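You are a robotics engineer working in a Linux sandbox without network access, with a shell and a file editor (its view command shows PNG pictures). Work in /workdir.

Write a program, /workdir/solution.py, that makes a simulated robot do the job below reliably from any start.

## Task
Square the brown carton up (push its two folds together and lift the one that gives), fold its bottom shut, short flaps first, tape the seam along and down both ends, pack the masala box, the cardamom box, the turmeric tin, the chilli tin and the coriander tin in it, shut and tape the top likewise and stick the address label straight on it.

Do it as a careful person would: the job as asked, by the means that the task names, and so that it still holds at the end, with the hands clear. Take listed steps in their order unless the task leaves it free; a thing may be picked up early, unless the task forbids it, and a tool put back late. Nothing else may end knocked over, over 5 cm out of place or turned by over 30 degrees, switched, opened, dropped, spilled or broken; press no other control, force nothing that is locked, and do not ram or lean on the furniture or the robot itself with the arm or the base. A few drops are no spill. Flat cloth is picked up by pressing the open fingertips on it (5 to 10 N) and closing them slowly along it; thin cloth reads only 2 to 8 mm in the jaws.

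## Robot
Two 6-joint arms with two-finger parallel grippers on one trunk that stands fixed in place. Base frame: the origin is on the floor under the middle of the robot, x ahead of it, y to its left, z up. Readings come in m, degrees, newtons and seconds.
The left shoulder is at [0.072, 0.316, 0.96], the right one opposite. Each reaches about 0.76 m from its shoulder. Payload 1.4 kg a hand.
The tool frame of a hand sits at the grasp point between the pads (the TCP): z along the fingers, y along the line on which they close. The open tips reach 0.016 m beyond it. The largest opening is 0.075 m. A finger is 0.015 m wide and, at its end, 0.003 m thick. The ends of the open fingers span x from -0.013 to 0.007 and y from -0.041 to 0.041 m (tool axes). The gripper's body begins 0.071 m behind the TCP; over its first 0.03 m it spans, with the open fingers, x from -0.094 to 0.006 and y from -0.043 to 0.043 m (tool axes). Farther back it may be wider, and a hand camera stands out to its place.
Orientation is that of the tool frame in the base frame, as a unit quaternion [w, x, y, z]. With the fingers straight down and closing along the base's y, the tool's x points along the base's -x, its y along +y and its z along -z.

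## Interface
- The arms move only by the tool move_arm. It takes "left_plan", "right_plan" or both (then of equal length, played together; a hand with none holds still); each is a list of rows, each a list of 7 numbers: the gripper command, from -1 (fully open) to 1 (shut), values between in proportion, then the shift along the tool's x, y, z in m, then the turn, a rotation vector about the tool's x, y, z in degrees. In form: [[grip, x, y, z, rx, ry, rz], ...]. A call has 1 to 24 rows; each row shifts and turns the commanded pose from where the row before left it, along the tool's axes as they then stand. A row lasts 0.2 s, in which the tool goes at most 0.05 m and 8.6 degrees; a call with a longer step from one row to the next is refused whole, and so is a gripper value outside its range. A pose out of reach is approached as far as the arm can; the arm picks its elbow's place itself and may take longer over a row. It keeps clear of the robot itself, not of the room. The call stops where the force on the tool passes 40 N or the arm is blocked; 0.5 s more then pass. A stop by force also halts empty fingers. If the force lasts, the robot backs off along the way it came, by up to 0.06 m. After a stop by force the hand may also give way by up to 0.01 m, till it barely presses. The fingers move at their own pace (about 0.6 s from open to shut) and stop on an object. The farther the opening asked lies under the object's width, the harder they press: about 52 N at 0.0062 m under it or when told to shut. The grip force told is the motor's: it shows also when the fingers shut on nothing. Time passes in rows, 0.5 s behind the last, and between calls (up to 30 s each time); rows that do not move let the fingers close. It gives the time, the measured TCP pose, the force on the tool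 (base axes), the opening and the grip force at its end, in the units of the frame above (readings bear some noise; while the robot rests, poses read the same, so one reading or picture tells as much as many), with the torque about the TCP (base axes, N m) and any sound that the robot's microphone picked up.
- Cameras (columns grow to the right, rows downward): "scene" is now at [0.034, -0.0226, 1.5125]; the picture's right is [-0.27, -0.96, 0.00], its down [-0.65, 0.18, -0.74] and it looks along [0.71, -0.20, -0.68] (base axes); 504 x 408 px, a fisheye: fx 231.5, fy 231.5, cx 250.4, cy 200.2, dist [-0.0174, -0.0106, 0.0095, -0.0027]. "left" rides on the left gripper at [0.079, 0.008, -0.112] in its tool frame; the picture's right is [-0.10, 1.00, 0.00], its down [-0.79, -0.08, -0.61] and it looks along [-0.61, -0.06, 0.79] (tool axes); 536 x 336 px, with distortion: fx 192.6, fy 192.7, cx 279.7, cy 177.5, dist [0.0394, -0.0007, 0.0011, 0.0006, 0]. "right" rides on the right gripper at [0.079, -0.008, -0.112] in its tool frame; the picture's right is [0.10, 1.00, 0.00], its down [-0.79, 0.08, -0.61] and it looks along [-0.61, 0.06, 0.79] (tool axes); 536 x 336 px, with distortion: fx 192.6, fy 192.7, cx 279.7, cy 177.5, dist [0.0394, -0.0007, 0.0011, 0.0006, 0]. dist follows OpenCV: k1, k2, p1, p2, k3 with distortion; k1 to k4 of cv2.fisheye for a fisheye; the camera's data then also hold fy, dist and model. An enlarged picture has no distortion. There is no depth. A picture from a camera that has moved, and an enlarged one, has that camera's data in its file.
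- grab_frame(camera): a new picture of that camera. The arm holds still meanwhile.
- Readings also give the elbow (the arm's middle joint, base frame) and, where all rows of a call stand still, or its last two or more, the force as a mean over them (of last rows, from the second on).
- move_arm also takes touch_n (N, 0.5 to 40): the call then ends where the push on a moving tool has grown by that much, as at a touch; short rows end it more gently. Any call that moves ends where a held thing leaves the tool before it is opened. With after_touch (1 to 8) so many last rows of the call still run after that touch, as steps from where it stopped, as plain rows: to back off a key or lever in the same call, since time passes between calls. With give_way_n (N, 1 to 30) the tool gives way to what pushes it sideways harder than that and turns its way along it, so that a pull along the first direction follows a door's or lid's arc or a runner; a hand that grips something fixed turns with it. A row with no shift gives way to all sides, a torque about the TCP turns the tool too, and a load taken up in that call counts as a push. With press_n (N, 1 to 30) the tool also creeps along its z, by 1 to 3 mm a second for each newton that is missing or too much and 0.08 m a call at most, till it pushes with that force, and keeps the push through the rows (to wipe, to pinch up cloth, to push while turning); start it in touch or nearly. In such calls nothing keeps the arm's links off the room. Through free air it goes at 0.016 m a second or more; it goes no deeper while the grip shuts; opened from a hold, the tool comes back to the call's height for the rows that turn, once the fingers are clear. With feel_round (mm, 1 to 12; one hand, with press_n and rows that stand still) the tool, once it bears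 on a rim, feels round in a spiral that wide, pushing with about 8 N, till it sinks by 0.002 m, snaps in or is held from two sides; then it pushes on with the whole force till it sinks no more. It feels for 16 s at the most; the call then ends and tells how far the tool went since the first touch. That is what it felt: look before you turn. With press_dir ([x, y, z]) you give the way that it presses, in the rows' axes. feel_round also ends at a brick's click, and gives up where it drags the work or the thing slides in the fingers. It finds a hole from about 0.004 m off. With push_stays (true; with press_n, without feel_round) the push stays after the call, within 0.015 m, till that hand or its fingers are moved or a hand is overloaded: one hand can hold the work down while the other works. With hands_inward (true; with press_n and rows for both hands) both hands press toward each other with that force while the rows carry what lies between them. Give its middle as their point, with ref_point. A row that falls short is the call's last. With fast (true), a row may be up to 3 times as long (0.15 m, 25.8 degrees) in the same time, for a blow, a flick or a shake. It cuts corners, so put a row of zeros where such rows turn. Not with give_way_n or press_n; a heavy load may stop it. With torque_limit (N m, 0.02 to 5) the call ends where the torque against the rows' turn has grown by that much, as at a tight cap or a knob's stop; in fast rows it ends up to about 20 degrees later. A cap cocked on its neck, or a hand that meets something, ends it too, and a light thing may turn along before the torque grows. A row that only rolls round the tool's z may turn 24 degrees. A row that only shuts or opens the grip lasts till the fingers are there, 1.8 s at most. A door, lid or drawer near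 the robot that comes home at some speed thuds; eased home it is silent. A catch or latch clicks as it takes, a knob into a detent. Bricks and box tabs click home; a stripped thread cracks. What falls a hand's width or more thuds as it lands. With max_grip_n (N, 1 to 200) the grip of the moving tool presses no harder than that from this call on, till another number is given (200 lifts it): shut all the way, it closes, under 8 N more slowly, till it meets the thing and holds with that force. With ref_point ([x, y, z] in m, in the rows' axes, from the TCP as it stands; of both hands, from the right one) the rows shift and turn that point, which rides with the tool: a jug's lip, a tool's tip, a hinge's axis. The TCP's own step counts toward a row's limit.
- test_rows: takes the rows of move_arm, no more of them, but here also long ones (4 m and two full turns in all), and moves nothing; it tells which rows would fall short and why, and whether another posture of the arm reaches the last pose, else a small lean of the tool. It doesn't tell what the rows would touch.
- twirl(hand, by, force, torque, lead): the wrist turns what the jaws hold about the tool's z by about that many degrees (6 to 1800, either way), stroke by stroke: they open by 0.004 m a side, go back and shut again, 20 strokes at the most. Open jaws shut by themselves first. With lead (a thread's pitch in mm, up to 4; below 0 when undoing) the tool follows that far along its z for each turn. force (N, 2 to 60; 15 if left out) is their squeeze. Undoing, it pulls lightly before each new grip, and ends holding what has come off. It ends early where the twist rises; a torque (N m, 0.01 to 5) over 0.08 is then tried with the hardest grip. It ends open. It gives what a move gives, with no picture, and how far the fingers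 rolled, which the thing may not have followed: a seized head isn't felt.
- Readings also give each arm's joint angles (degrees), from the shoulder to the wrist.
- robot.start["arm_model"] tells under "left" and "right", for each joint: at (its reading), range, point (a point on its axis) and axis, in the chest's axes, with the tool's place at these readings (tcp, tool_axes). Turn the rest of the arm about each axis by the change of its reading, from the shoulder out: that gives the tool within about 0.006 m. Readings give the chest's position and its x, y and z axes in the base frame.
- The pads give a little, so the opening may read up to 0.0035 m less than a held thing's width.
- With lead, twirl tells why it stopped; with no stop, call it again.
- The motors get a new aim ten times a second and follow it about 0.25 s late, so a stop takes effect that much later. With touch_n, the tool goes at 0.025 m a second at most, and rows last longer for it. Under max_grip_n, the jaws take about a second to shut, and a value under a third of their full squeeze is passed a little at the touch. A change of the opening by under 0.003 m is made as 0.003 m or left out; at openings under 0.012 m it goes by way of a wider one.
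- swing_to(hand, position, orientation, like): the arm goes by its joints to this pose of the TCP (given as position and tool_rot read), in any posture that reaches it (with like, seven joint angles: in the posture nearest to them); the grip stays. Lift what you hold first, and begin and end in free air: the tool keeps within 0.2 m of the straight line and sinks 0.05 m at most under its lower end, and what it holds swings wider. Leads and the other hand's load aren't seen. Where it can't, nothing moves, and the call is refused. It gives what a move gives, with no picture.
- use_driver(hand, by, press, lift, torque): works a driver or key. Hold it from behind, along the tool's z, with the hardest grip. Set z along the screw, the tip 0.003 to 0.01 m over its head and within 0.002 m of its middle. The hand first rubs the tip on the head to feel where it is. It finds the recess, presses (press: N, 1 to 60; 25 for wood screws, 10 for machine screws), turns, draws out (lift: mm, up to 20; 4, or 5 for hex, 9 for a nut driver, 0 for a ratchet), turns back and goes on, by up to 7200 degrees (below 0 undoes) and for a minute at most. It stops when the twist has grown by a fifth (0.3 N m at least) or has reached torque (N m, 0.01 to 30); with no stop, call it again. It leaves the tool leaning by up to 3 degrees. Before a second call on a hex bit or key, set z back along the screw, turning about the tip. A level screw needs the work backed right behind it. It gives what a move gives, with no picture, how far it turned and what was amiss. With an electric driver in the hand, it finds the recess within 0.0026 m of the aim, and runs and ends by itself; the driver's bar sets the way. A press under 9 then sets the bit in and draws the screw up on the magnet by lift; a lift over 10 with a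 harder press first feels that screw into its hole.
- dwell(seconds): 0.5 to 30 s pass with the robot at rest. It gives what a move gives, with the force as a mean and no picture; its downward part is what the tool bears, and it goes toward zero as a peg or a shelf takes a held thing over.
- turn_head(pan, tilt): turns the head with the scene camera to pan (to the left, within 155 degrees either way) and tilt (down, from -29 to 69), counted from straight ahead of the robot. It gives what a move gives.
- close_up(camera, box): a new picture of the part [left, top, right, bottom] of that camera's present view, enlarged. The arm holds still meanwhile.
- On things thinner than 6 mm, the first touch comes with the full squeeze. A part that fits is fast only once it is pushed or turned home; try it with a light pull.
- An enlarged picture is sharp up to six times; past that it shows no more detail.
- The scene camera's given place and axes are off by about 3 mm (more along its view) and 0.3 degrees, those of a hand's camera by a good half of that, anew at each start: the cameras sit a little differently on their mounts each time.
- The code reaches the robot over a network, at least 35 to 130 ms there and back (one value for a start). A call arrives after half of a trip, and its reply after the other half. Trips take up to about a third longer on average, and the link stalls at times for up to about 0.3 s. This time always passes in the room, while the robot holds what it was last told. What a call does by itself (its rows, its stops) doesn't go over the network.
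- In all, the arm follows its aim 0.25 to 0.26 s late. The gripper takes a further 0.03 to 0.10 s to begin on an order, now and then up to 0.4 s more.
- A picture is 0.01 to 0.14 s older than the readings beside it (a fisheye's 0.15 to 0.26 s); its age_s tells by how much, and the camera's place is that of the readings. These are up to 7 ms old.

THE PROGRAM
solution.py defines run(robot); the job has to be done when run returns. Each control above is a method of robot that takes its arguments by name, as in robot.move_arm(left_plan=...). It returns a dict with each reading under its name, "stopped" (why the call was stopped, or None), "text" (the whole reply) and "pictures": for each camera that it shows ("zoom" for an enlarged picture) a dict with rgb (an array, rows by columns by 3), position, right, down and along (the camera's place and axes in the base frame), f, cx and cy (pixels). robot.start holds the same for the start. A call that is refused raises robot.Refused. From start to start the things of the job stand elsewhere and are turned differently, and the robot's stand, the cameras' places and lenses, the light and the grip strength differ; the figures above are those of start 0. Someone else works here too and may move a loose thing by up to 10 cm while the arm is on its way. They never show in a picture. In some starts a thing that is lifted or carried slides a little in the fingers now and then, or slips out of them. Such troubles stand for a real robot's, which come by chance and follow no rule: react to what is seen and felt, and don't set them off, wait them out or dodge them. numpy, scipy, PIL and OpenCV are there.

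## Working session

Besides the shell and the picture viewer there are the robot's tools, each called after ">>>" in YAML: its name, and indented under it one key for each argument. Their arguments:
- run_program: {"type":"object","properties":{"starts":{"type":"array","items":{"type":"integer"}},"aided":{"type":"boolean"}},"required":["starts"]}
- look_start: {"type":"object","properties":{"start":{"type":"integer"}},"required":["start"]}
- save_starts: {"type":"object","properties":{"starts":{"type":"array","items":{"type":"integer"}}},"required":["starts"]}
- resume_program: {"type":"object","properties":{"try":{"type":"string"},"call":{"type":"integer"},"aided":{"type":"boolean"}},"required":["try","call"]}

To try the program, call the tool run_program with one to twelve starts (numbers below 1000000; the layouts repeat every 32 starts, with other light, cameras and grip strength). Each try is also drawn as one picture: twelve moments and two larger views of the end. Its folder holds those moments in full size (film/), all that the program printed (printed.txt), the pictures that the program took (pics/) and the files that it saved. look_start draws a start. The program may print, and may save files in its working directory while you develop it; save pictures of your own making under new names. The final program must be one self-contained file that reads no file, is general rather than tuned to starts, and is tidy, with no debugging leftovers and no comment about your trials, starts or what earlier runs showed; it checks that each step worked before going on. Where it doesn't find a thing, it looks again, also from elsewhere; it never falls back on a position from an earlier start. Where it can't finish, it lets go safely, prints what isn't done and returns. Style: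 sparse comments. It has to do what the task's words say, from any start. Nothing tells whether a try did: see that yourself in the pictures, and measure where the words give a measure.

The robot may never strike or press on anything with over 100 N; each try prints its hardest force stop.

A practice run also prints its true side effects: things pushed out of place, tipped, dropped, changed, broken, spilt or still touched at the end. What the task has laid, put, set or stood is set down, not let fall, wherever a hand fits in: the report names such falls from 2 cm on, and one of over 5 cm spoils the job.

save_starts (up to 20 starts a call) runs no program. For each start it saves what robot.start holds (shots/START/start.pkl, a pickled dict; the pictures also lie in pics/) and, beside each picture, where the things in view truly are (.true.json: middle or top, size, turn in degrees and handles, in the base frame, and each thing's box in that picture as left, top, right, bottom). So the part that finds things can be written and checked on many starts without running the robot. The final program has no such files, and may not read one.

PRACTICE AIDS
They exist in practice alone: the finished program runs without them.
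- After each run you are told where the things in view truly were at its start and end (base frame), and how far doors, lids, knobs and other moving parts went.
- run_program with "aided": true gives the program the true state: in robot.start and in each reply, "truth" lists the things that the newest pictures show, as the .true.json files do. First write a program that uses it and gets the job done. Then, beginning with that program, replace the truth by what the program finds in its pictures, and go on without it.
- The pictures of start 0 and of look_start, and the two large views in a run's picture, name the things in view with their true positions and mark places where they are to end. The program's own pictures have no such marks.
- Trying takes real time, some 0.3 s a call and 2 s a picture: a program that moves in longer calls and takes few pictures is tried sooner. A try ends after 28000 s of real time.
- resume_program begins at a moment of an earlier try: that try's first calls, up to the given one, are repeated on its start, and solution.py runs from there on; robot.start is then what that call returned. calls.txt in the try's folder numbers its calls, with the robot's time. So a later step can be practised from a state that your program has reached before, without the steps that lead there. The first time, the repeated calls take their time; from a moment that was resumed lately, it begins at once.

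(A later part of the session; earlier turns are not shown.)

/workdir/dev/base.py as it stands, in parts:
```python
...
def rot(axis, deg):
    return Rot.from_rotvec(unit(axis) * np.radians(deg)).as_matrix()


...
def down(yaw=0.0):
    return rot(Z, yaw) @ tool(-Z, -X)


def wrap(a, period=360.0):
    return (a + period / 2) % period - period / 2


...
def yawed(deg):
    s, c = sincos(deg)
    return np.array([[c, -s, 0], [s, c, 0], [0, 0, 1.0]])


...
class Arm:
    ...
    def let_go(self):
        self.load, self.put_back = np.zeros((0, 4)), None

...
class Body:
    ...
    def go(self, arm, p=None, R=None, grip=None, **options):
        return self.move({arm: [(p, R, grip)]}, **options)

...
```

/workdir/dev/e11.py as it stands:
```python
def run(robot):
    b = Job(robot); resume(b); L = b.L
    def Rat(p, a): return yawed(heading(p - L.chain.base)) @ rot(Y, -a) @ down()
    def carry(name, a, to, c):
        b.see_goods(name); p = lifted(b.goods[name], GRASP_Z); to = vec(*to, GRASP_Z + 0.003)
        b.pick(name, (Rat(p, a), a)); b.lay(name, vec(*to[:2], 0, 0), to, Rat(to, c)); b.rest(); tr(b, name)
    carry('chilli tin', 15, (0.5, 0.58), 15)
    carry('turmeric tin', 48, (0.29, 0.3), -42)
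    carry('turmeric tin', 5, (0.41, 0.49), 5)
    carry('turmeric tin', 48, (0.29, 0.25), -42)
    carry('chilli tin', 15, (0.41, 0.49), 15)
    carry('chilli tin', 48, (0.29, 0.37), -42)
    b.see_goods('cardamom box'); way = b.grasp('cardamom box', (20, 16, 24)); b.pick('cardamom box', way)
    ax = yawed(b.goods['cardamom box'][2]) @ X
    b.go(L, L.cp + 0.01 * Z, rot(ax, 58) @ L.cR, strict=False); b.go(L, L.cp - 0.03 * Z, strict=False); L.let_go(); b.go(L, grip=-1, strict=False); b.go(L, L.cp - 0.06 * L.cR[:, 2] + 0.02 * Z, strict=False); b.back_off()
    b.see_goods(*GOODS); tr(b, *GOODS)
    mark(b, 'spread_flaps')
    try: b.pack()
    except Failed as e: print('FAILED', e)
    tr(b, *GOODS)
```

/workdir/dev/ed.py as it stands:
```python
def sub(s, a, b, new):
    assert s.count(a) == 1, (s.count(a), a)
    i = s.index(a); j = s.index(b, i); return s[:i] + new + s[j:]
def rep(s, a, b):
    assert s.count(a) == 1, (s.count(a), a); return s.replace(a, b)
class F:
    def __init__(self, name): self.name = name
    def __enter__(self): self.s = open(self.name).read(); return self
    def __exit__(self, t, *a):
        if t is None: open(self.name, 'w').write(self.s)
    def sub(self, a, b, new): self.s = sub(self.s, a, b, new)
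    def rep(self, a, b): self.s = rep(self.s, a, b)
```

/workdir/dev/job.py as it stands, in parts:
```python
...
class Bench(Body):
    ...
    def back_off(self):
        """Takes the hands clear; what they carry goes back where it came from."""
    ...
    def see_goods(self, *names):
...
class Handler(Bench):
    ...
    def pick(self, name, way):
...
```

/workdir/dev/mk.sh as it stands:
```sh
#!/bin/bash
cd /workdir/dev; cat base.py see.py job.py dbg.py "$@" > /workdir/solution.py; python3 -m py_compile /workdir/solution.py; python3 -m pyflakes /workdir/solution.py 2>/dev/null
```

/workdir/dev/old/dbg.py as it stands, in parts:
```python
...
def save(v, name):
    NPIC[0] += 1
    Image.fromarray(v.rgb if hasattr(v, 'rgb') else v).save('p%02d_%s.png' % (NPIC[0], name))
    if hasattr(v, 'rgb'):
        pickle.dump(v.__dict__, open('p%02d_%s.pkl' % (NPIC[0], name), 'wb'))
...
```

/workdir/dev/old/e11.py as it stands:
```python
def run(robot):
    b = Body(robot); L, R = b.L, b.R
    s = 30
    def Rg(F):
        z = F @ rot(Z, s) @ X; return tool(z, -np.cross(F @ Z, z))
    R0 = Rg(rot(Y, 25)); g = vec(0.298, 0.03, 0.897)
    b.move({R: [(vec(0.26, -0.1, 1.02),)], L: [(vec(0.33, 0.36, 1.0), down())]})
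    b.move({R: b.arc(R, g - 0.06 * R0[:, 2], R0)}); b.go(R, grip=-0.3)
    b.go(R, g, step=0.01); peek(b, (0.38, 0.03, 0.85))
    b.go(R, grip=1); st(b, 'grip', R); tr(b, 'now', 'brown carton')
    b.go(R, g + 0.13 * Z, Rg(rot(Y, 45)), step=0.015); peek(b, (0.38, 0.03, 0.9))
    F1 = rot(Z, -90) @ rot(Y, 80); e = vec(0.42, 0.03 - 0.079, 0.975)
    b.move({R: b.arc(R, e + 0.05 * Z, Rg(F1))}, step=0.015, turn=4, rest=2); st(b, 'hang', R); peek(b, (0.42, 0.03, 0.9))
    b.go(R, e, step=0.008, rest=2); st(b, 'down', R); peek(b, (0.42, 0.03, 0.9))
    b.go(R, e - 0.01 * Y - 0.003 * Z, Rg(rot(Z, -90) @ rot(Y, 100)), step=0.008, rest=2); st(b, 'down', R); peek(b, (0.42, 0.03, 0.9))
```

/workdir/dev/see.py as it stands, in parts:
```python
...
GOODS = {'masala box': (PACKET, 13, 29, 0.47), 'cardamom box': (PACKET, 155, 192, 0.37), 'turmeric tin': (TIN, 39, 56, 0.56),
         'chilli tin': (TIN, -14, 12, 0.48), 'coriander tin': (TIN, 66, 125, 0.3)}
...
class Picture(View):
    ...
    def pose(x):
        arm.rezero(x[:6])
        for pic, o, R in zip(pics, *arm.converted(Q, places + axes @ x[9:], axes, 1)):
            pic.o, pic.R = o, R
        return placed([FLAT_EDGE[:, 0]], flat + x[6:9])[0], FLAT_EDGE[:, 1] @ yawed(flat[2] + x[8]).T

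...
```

>>> resume_program:
  try: "140_start136"
  call: 429
  aided: true

```text
start 136: the program crashed; ended at 1167 s after 123 calls; force stops 0; side effects: chilli tin on the floor; chilli tin was dropped, not set down; picture: runs/146_start136/film.png
truly, at the start (base frame, m): brown carton middle [0.387, 0.043, 0.742], turned -80.0 degrees; masala box middle [0.401, 0.398, 0.758], turned -156.0 degrees; brown carton inside top [0.343, 0.035, 0.818], turned -80.0 degrees; cardamom box middle [0.584, 0.302, 0.758], turned 114.0 degrees; turmeric tin middle [0.489, 0.234, 0.76], turned -144.0 degrees; chilli tin middle [0.385, 0.303, 0.76], turned -52.0 degrees; coriander tin middle [0.598, 0.011, 0.76], turned -5.0 degrees; address label middle [0.361, -0.486, 0.815], turned -98.0 degrees; label feeder middle [0.386, -0.49, 0.777], turned -98.0 degrees; red tape gun middle [0.438, -0.331, 0.769], turned 2.0 degrees; brown carton right bottom flap middle [0.335, -0.154, 0.744], turned to -0.0 degrees (shut 90.0, open 0.0); brown carton back bottom flap middle [0.325, -0.12, 0.751], turned to 0.0 degrees (shut 90.0, open 0.0); brown carton right wall middle [0.419, -0.14, 0.744], turned to 2.0 degrees (shut 90.0, open 0.0); brown carton back wall middle [0.413, -0.105, 0.751], turned to 178.0 degrees (shut 90.0, open 0.0); brown carton back top flap middle [0.5, -0.089, 0.751], turned to 0.0 degrees (shut 90.0, open 0.0)
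truly, at the end (base frame, m): brown carton middle [0.468, 0.094, 0.792], turned -30.0 degrees; masala box middle [0.399, 0.39, 0.758], turned -160.0 degrees; brown carton inside top [0.429, 0.028, 0.748], turned -30.0 degrees; cardamom box middle [0.552, 0.353, 0.758], turned 138.0 degrees; turmeric tin middle [0.281, 0.253, 0.761], turned -14.0 degrees; coriander tin middle [0.333, 0.557, 0.76], turned 69.0 degrees; address label middle [0.361, -0.486, 0.815], turned -98.0 degrees; label feeder middle [0.386, -0.49, 0.777], turned -98.0 degrees
truly, parts that move: brown carton right bottom flap turns from 90 (shut) to 0 (open) degrees: -0 at the start, -0 to 91.7 on the way, 91.7 at the end; brown carton back bottom flap turns from 90 (shut) to 0 (open) degrees: 0 at the start, 0 to 90.3 on the way, 90.3 at the end; brown carton right wall turns from 90 (shut) to 0 (open) degrees: 2 at the start, 2 to 87.4 on the way, 87.4 at the end; brown carton back wall turns from 90 (shut) to 0 (open) degrees: 178 at the start, 92.6 to 178 on the way, 92.6 at the end; brown carton back top flap turns from 90 (shut) to 0 (open) degrees: 0 at the start, -41.4 to 0 on the way, -41.4 at the end; brown carton left top flap turns from 90 (shut) to 0 (open) degrees: -35.9 at the start, -35.9 to -35.9 on the way, -35.9 at the end; brown carton left wall turns from 90 (shut) to 0 (open) degrees: 87.4 at the start, 87.4 to 87.4 on the way, 87.4 at the end; brown carton front top flap turns from 90 (shut) to 0 (open) degrees: -38.6 at the start, -38.6 to -38.6 on the way, -38.6 at the end
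Traceback (most recent call last):
  File "solution.py", line 1201, in see_goods
    self.search('one of the goods', GOODS_LOOKS, find)
    ~~~~~~~~~~~^^^^^^^^^^^^^^^^^^^^^^^^^^^^^^^^^^^^^^^
  File "solution.py", line 1182, in search
    raise Failed(f'{what} is not to be seen')
<run_path>.Failed: one of the goods is not to be seen

During handling of the above exception, another exception occurred:

Traceback (most recent call last):
  File "solution.py", line 2832, in run
    b.see_goods(*GOODS); tr(b, *GOODS)
    ~~~~~~~~~~~^^^^^^^^
  File "solution.py", line 1203, in see_goods
    self.search('one of the goods', GOODS_LOOKS[:4], partial(find, overturned=True))
    ~~~~~~~~~~~^^^^^^^^^^^^^^^^^^^^^^^^^^^^^^^^^^^^^^^^^^^^^^^^^^^^^^^^^^^^^^^^^^^^^
  File "solution.py", line 1182, in search
    raise Failed(f'{what} is not to be seen')
<run_path>.Failed: one of the goods is not to be seen
```

```bash
cd /workdir; ./lg2 146 136 "t1024\|t1023\|t1025" 90 "seen box\|^slot" | cut -c1-190
```

```text
 put l t1023 408,489,770 e -2,-1,2 F -1,0,1 gap 52.2
 T: turmeric tin 413,491,767/-77/88
seen turmeric tin 402,491 51,90 err -11,0 -52.0 
POSTURE turmeric tin [51. 90.]
hover turmeric tin 48 0 0 0
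 grip l t1045 404,494,769 e 2,2,1 F 0,0,1 gap 52.4
 TIGHT route left [ 0.031 -0.03 -0.03 ] lay
 put l t1059 285,251,769 e -5,1,4 F -3,1,1 gap 52.4
 T: turmeric tin 281,253,761/-14/180
hover chilli tin 15 6 7 0
 grip l t1078 498,584,768 e 2,2,0 F -2,-2,2 gap 52.1
 put l t1086 410,492,770 e 0,2,5 F 0,0,1 gap 52.1
 T: chilli tin 410,486,760/-26/0
hover chilli tin 48 3 4 0
 grip l t1102 411,496,770 e 1,2,2 F 0,-1,1 gap 51.7
 put l t1112 280,369,793 e -10,-1,31 F 5,4,31 gap 51.7
 [t=1113.9] heard: thud
 T: chilli tin 285,332,20/-46/0
hover cardamom box 20 0 1 0
 grip l t1131 551,376,769 e 2,0,1 F -1,0,1 gap 46.5
POSTURE turmeric tin [ 0. 180.]
```

```bash
cd /workdir/dev; python3 - <<'EOF'
from ed import *
with F('e11.py') as f:
    f.sub("    carry('chilli tin', 15, (0.41, 0.49), 15)","    b.see_goods(*GOODS)","""    b.see_goods('cardamom box'); pose = b.goods['cardamom box']; y = min((pose[2], pose[2] + 180), key=lambda a: abs(wrap(a)))
    b.pick('cardamom box', (yawed(y) @ rot(Y, -15) @ rot(X, -20) @ down(), 15))
    b.go(L, L.cp + 0.02 * Z, rot(yawed(y) @ X, 80) @ L.cR, strict=False); L.let_go(); b.go(L, grip=-1, strict=False)
    b.go(L, L.cp - 0.04 * L.cR[:, 2] + 0.02 * Z, strict=False); b.back_off()
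""")
EOF
./mk.sh e11.py
```

```text
(no output)
```

>>> resume_program:
  try: "140_start136"
  call: 429
  aided: true

```text
start 136: the program ran to its end; ended at 1353 s after 226 calls; force stops 0; side effects: none; picture: runs/147_start136/film.png
truly, at the start (base frame, m): brown carton middle [0.387, 0.043, 0.742], turned -80.0 degrees; masala box middle [0.401, 0.398, 0.758], turned -156.0 degrees; brown carton inside top [0.343, 0.035, 0.818], turned -80.0 degrees; cardamom box middle [0.584, 0.302, 0.758], turned 114.0 degrees; turmeric tin middle [0.489, 0.234, 0.76], turned -144.0 degrees; chilli tin middle [0.385, 0.303, 0.76], turned -52.0 degrees; coriander tin middle [0.598, 0.011, 0.76], turned -5.0 degrees; address label middle [0.361, -0.486, 0.815], turned -98.0 degrees; label feeder middle [0.386, -0.49, 0.777], turned -98.0 degrees; red tape gun middle [0.438, -0.331, 0.769], turned 2.0 degrees; brown carton right bottom flap middle [0.335, -0.154, 0.744], turned to -0.0 degrees (shut 90.0, open 0.0); brown carton back bottom flap middle [0.325, -0.12, 0.751], turned to 0.0 degrees (shut 90.0, open 0.0); brown carton right wall middle [0.419, -0.14, 0.744], turned to 2.0 degrees (shut 90.0, open 0.0); brown carton back wall middle [0.413, -0.105, 0.751], turned to 178.0 degrees (shut 90.0, open 0.0); brown carton back top flap middle [0.5, -0.089, 0.751], turned to 0.0 degrees (shut 90.0, open 0.0)
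truly, at the end (base frame, m): brown carton middle [0.479, 0.056, 0.792], turned -35.0 degrees; masala box middle [0.475, -0.06, 0.765], turned 152.0 degrees; brown carton inside top [0.435, -0.007, 0.748], turned -35.0 degrees; cardamom box middle [0.507, -0.004, 0.765], turned 150.0 degrees; turmeric tin middle [0.347, 0.001, 0.768], turned -106.0 degrees; chilli tin middle [0.386, 0.064, 0.768], turned -85.0 degrees; coriander tin middle [0.422, -0.001, 0.766], turned -9.0 degrees; address label middle [0.361, -0.486, 0.815], turned -98.0 degrees; label feeder middle [0.386, -0.49, 0.777], turned -98.0 degrees
truly, parts that move: brown carton right bottom flap turns from 90 (shut) to 0 (open) degrees: -0 at the start, -0 to 91.7 on the way, 90 at the end; brown carton back bottom flap turns from 90 (shut) to 0 (open) degrees: 0 at the start, 0 to 90.3 on the way, 90.2 at the end; brown carton right wall turns from 90 (shut) to 0 (open) degrees: 2 at the start, 2 to 87.4 on the way, 87.4 at the end; brown carton back wall turns from 90 (shut) to 0 (open) degrees: 178 at the start, 92.6 to 178 on the way, 92.6 at the end; brown carton back top flap turns from 90 (shut) to 0 (open) degrees: 0 at the start, -41.4 to 0 on the way, -41.2 at the end; brown carton left top flap turns from 90 (shut) to 0 (open) degrees: -35.9 at the start, -47.8 to -35.7 on the way, -35.9 at the end; brown carton left wall turns from 90 (shut) to 0 (open) degrees: 87.4 at the start, 87.4 to 87.4 on the way, 87.4 at the end; brown carton front top flap turns from 90 (shut) to 0 (open) degrees: -38.6 at the start, -38.6 to -38.4 on the way, -38.4 at the end
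```

```bash
cd /workdir; ./lg2 147 136 "hover cardamom" 90 "seen box\|^slot" | cut -c1-230
```

```text
hover cardamom box 15 -3 3 1
 grip l t1083 552,375,773 e 3,-1,5 F -1,0,3 gap 50.2
POSTURE turmeric tin [ 0. 180.]
 T: cardamom box 565,401,758/150/0 chilli tin 504,577,760/-20/0 coriander tin 333,557,760/69/0 masala box 402,403,758/-159/0 turmeric tin 281,254,761/-56/180
== spread_flaps @527 t=1121 cpu=11
hover masala box 20 2 4 1
 grip l t1131 408,411,768 e 5,3,0 F -1,-1,2 gap 46.5
held 16,0 13,-5,-16
 put l t1147 483,-41,789 e 4,0,7 F -2,1,12 gap 46.5
 inside masala box -8,1,0 5 1
hover cardamom box 20 0 0 1
 grip l t1171 565,403,767 e -1,-2,-1 F 2,1,1 gap 46.4
held 1,0 3,-4,-11
 put l t1184 503,15,784 e 3,-1,2 F -2,1,2 gap 46.4
 inside cardamom box -7,-1,-1 2 0
POSTURE turmeric tin [ 0. 180.]
hover turmeric tin 4 1 2 0
 grip l t1228 284,258,766 e 4,0,-2 F 0,0,1 gap 52.2
held 4,0 7,-2,-9
 put l t1249 350,21,788 e -5,4,14 F 0,2,22 gap 52.2
 inside turmeric tin 5,7,2 -81 180
hover chilli tin 16 6 7 0
 grip l t1270 507,588,768 e 4,2,0 F -2,-1,1 gap 50.9
 put l t1277 430,528,767 e 2,3,6 F -3,-1,4 gap 50.9
hover chilli tin 4 4 7 0
 grip l t1293 426,528,766 e 1,0,-2 F 1,0,2 gap 51.7
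held 9,0 10,-3,-9
 put l t1308 387,61,787 e -8,5,11 F 0,-2,18 gap 51.7
 inside chilli tin 7,-3,2 -51 0
hover coriander tin 16 3 5 0
 grip l t1328 334,567,767 e 3,2,-1 F 0,-1,1 gap 51.1
held 13,0 14,-4,-9
 put l t1343 432,-5,783 e -1,0,6 F 0,0,2 gap 51.1
 inside coriander tin -5,-3,0 25 5
 T: cardamom box 507,-4,765/150/0 chilli tin 386,64,768/-85/0 coriander tin 422,-1,766/-9/5 masala box 475,-60,765/152/0 turmeric tin 347,1,768/-106/180
```

```bash
cd /workdir/dev; grep -n "def tape_seam" -A6 job.py; ./upto stick_label; cd ..; python3 - <<'EOF'
from PIL import Image
ims=[Image.open(f'/workdir/runs/140_start{s}/film.png') for s in (134,135,137,139,140,149,152,158,162,220)]
W,H=ims[0].size
out=Image.new('RGB',(5*320,4*250))
for i,im in enumerate(ims):
    for k in (0,1):
        out.paste(im.crop((640*k,500,640*k+640,1000)).resize((320,250)),(320*(i%5),250*(2*(i//5)+k)))
out.save('/tmp/m.png')
EOF
```

```text
1513:    def tape_seam(self):
1514-        self.until(self.taped, 'the seam is not taped', self.lay_tape, tries=4)
1515-
1516-
1517-PACKET_SLOTS = ((-0.057, -0.033, 22), (-0.057, 0.033, 22))
1518-TIN_SLOTS = ((0.074, -0.033, 3), (0.074, 0.033, 3), (0.019, 0, 15))
1519-
```

View /workdir/runs/140_start135/film.png

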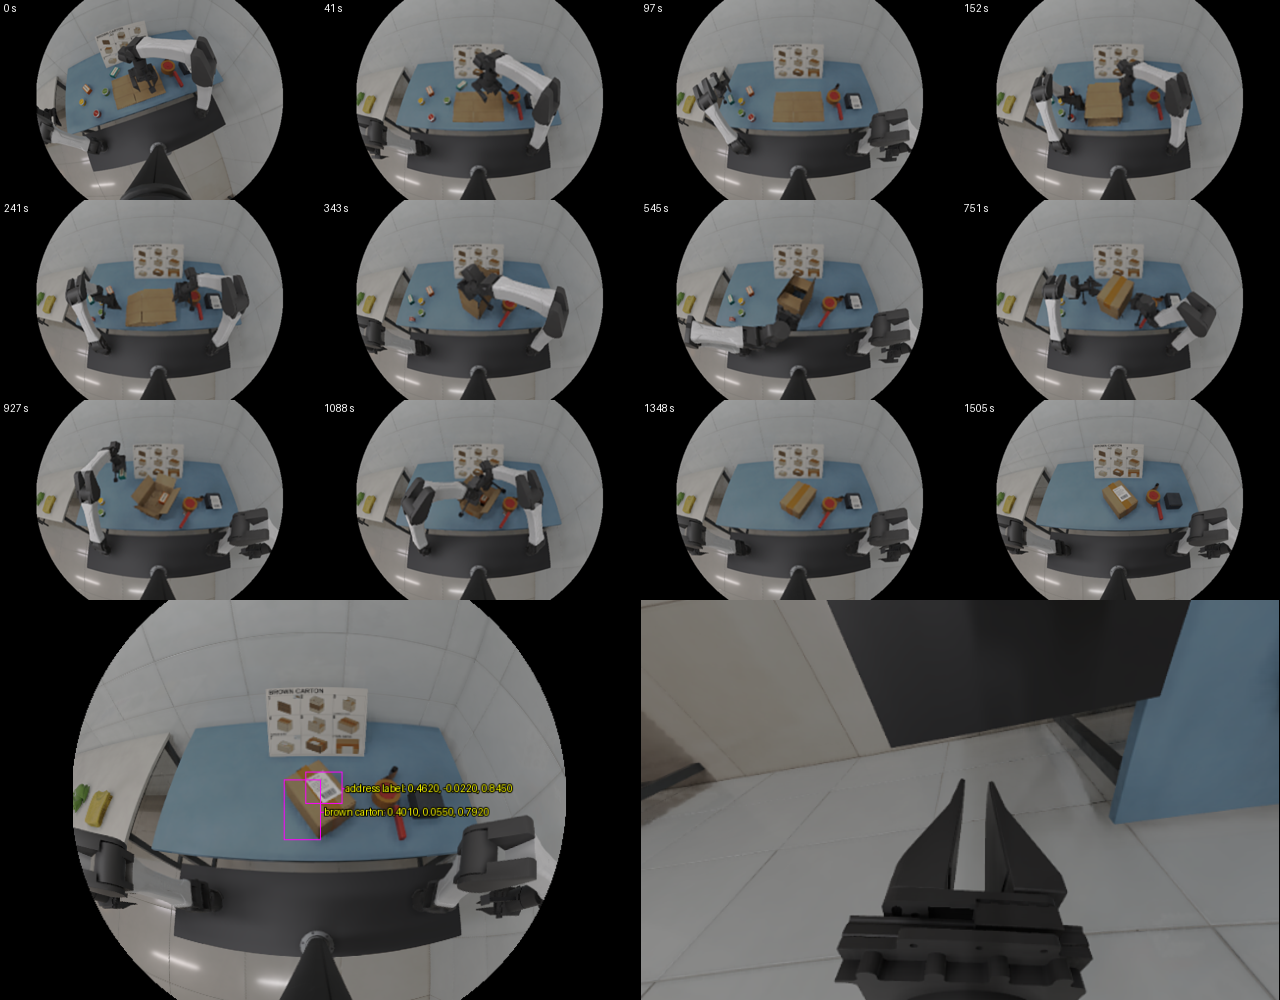

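```bash
cd /workdir; cat > ends.py <<'EOF'
import sys,glob
from PIL import Image, ImageDraw
ds=sorted(glob.glob('/workdir/runs/%s_start*'%sys.argv[1])); n=4; S=300
out=Image.new('RGB',(n*S,S*((len(ds)+n-1)//n)))
for i,d in enumerate(ds):
    fs=sorted(glob.glob(d+'/p[0-9]*.png')) or sorted(glob.glob(d+'/pics/*zoom*.png'))
    im=Image.open(fs[-1]).convert('RGB'); w,h=im.size
    im=im.crop((int(w*.15),int(h*.15),int(w*.85),int(h*.85))).resize((S,S)); ImageDraw.Draw(im).text((3,3),d.split('start')[1],fill='yellow')
    out.paste(im,(S*(i%n),S*(i//n)))
out.save('/tmp/m.png')
EOF
python3 ends.py 140; ls runs/140_start135/pics | tail -5; ls runs/140_start135/pics | wc -l
```

```text
776_zoom.png
793_zoom.json
793_zoom.png
813_zoom.json
813_zoom.png
200
```

View /tmp/m.png

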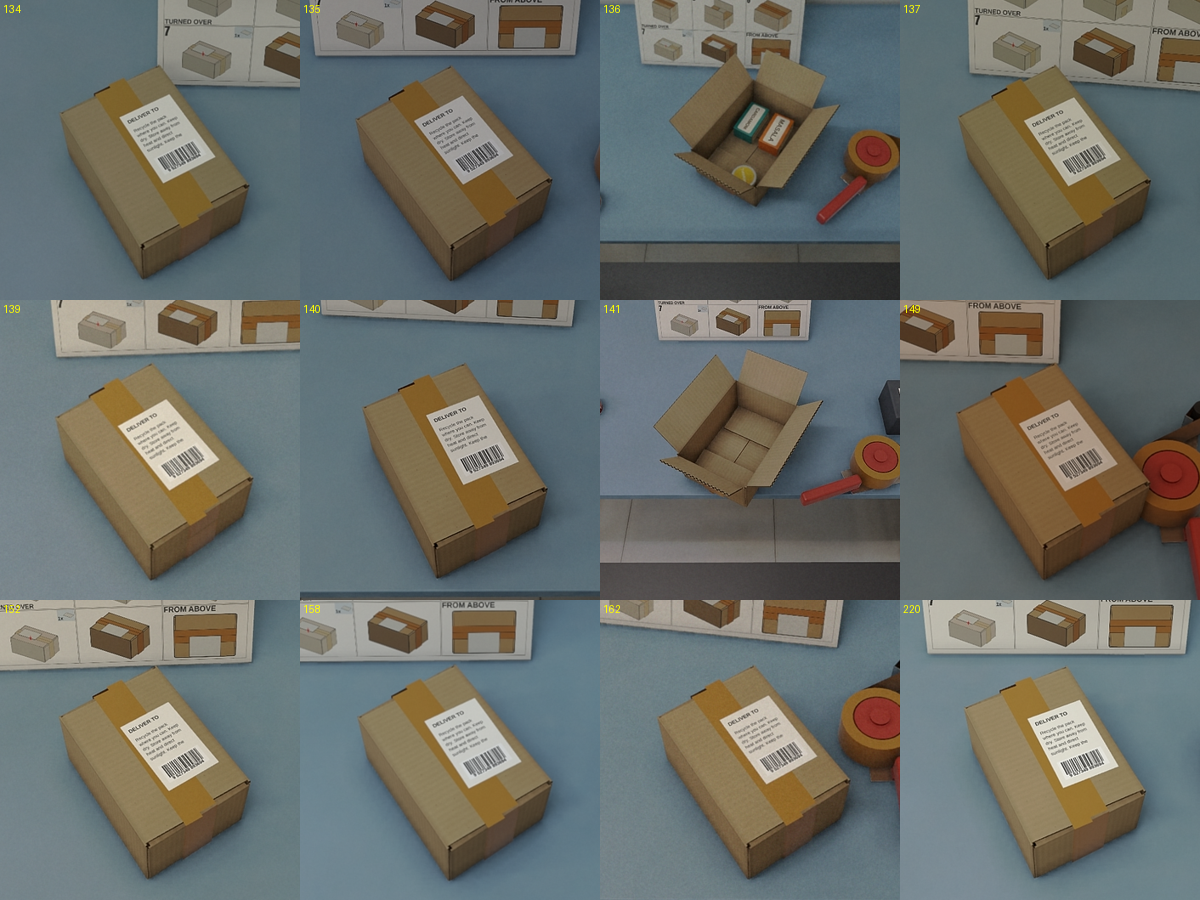

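```bash
cd /workdir/dev; sed -n '/^class Taper/,/^PACKET_SLOTS/p' job.py | grep -v '#D$'
```

```text
class Taper(Folder):
    """Steers the gun's roller in the seam's plane: s along the seam, h over the top, with the handle leant ahead."""

    def gun_pose(self, s, h, lean, along=0.0, onto=0.0):
        box, (sin, cos) = self.box, sincos(lean)
        G = np.column_stack([-Z * cos - box.t * sin, Z * sin - box.t * cos, -box.n])
        r = box.at(*(self.shift + (s, 0.0008 * abs(along), h)))
        return self.R.loaded(r + G @ (self.grip[0] - ROLLER), G @ self.grip[1], (along * box.t - onto * Z, r), (5 * Z, r - G @ (0.12, -0.05, 0)))

    def roll(self, *way, step=0.01):
        self.move({self.R: [self.gun_pose(*w) for w in way]}, step=step, turn=4, rest=1, strict=False)
        at = self.box.local(self.on_gun(ROLLER)) - self.shift
        self.R.trim = self.R.trim - 0.5 * at[1] * self.box.n
        return at

    def hover(self, s, h, lean):
        at = self.roll((s, h, lean), step=0.015)
        self.R.trim = self.R.trim - (at[0] - s) * self.box.t - 0.6 * (at[2] - h) * Z

    def sight_roller(self):
        """The arm bends, so the roller is not where its readings put it. A touch on the table and a look tell where it is."""
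        R, box = self.R, self.box
        self.shift = vec(0, -0.16, TABLE + OVER - box.c[2])
        self.travel({R: self.gun_pose(-0.06, 0.04, 0)})
        self.check_grip()
        self.roll((-0.06, 0.025, 0))
        self.move({R: [self.gun_pose(-0.06, -0.035, 0)]}, step=0.004, touch_n=7, strict=False)
        high = np.clip(TABLE + OVER - self.on_gun(ROLLER)[2] - 0.002, -0.02, 0.02)
        self.roll((-0.06, 0.04, 0))
        read, strip = self.on_gun(ROLLER), self.on_gun(STRIP)
        pic = self.look(read + 0.04 * Z, 60).ignore(self.whole, self.drawings)
        pic.free *= pic.mask([read + CORNERS * 0.085]) > pic.mask(box_shape((*box.c[:2], box.yaw, 0, *self.flaps), box.c[2]))
        tape = 2 * np.clip(pic.warm / 0.1 - 0.5, 0, 1) * pic.coloured(-25, 65, 0) - 1
        off = pic.fit(tape, lambda x: [strip + x], [(a, b, high) for a in (-0.015, 0, 0.015) for b in (-0.015, 0, 0.015)], (0.004, 0.004, 0), 3)
        if pic.share(tape, [strip + off]) < 0.2 or np.linalg.norm(off) > 0.045:
            raise Upset('the roller is not to be seen')
        self.shift = -box.local(box.c + off)

    def check_grip(self):
        if self.gun_slid():
            raise Upset('the tape gun has slid in the fingers')

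    def pin(self, at, R, gap, force, above):
        L, p = self.L, at - 0.014 * R[:, 2]
        self.travel({L: (p + above * Z, R, opening(gap))})
        self.settle(L)
        push = 0.3 * force
        for _ in range(4):
            self.move({L: [L.loaded(p, R, (-push * Z, p))]}, step=0.01, rest=2)
            if L.force[2] > force - 3:
                break
            push += min(0.8 * (force - L.force[2]), 8)

    def unpin(self, aside):
        self.go(self.L, self.L.p + 0.055 * Z + aside, self.L.R, step=0.015)

    def is_shut(self):
        self.see_box(self.box.c[2], (90, 90, 90, 90))
        raised = flaps_raised(self.picture, (*self.box.c[:2], self.box.yaw), self.box.c[2])
        return max(raised) < 0.3

    def hold_shut(self):
        """The open left hand presses both long flaps down."""
        before = vec(*self.box.c[:2], self.box.yaw)
        for aside in (0, -0.009, 0.009):
            self.pin(self.box.at(0.06, aside, 0.006), tool(-Z - 0.6 * self.box.t, self.box.t), 0.075, 24, 0.08)
            shut = self.is_shut()
            if not self.box_at(before, 0.025, 8):
                raise Upset('the carton has slid away')
            if shut:
                return
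            self.unpin(0.03 * Z)
        raise Upset('the long flaps cannot be held down')

    def start_tape(self):
        """Rolls up the far end and over its edge. The tape rips off its roll if it has taken."""
        self.travel({self.R: self.gun_pose(-0.15, 0.02, 0)})
        self.check_grip()
        for aside in (0, 0.011, -0.022):
            self.shift[1] += aside
            self.roll((-0.15, 0.02, 0), (-0.15, -0.028, 0), step=0.015)
            self.hover(-0.15, TAIL, 0)
            self.heard = []
            self.roll((-WALL, TAIL, 0, 9, -1))
            wall = self.roll((-WALL, -0.028, 0, 9, -1))[0]
            self.roll((-WALL, -0.014, 0, 9, -2), (-WALL, -0.008, 0, 1, -1))
            self.roll((-WALL, 0.022, 5, 0, -1))
            if 'rip' in self.heard:
                self.shift[0] += np.clip(wall + WALL - 0.028, 0, 0.02)
                self.heard = []
                return self.land_roller()
        raise Upset('the tape does not take')

    def land_roller(self):
        """Sets the roller on the top right at its edge: the tape tears if the roller skips much of it."""
        self.hover(-0.114, 0.024, 12)
        for s in (-0.105, -0.094, -0.083):
            self.roll((s, 0.022, 12))
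            if (high := self.roll((s, OVER, 12, 1, 7))[2] - OVER) > -0.007:
                self.shift[2] += high
                return
            self.roll((-WALL, 0.024, 12))
        raise Upset('the roller does not find the top')

    def press_on(self, s, lean):
        at = self.roll((s, OVER, lean, 1, 7))
        if at[0] < s - 0.04 or abs(at[1]) > 0.025:
            raise Upset('the roller has left the seam')
        return at

    def end_tape(self):
        """Rolls on till the roller drops over the near edge, then down that end, and tips the gun back till its blade cuts."""
        self.shift[2] += self.press_on(0.065, 54)[2] - OVER
        top = self.press_on(0.08, 54)[2]
        for s in np.arange(0.089, 0.16, 0.009):
            if (at := self.press_on(s, 54))[2] < top - 0.0045:
                break
        self.shift[0] += 0.7 * (at[0] - WALL)
        h = -0.016
        at = self.roll((WALL, h, 54, -7, 1))
        whole = 'snap' not in self.heard
        for _ in range(4):
            if at[2] > TAIL + 0.007:
                h += max(TAIL + 0.003 - at[2], -0.016)
                at = self.roll((WALL, h, 54, -7, 1))
        self.heard = []
        for lean in range(54, 13, -5):
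            self.roll((WALL, h, lean, -1.5))
            if 'snap' in self.heard:
                break
        self.tape_ran = whole and 'snap' in self.heard
        self.roll((0.145, TAIL, lean), (0.145, 0.05, 10), step=0.015)

    def card_room(self, box):
        return outside(box.at(-0.209, 0, 0.065), *self.blocks['card'][0]) - 0.06

    def has_room_to_tape(self):
        """The gun's roll starts close to the card, and its handle ends close to the left shoulder."""
        return self.card_room(self.box) > -0.015 and np.linalg.norm((self.box.at(0.36) - self.L.chain.base)[:2]) > 0.11

    def place_to_tape(self):
        goal = next((k for k in TAPING if self.card_room(Box(*k, self.box.c[2])) > 0.015), TAPING[-1])
        self.place_box(goal, 0.03, 6, self.has_room_to_tape)

    def lay_tape(self):
        self.tape_ran = False
        self.place_to_tape()
        self.bring_gun(self.park)
        self.place_to_tape()
        self.take_gun(TAPE_GRIP)
        self.sight_roller()
        self.hold_shut()
        box = self.box
        self.start_tape()
        self.press_on(-0.05, 15)
        self.unpin(0.02 * box.t)
        self.pin(box.at(0, 0.06, 0.004), tool(-Z - 1.4 * box.n - 0.55 * box.t, -Z), 0.04, 20, 0.03)
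        self.press_on(0.02, 34)
        self.end_tape()
        self.unpin(0.03 * box.n)
        self.rest(self.L)
        self.lay_gun(self.park)

    def taped(self):
        shut = self.is_shut()
        box, pic = self.box, self.picture
        richer = tape_along(pic, (*box.c[:2], box.yaw), box.c[2])
        tail, *sides = [pic.share(pic.sat - pic.hue / 60, [box.at(LENGTH / 2, w, -0.034) + CORNERS * (0, 0.016, 0.012) @ yawed(-box.yaw)]) for w in (0, -0.052, 0.052)]
        return shut and self.tape_ran and min(richer) > max(0.08, 0.45 * np.median(richer)) and tail - np.mean(sides) > 0.06

    def tape_seam(self):
        self.until(self.taped, 'the seam is not taped', self.lay_tape, tries=4)


PACKET_SLOTS = ((-0.057, -0.033, 22), (-0.057, 0.033, 22))
```

```bash
cd /workdir/dev; sed -i "s/self.lay_tape, tries=4)/self.lay_tape, tries=6)/" job.py; ./upto stick_label
```

```text
(no output)
```

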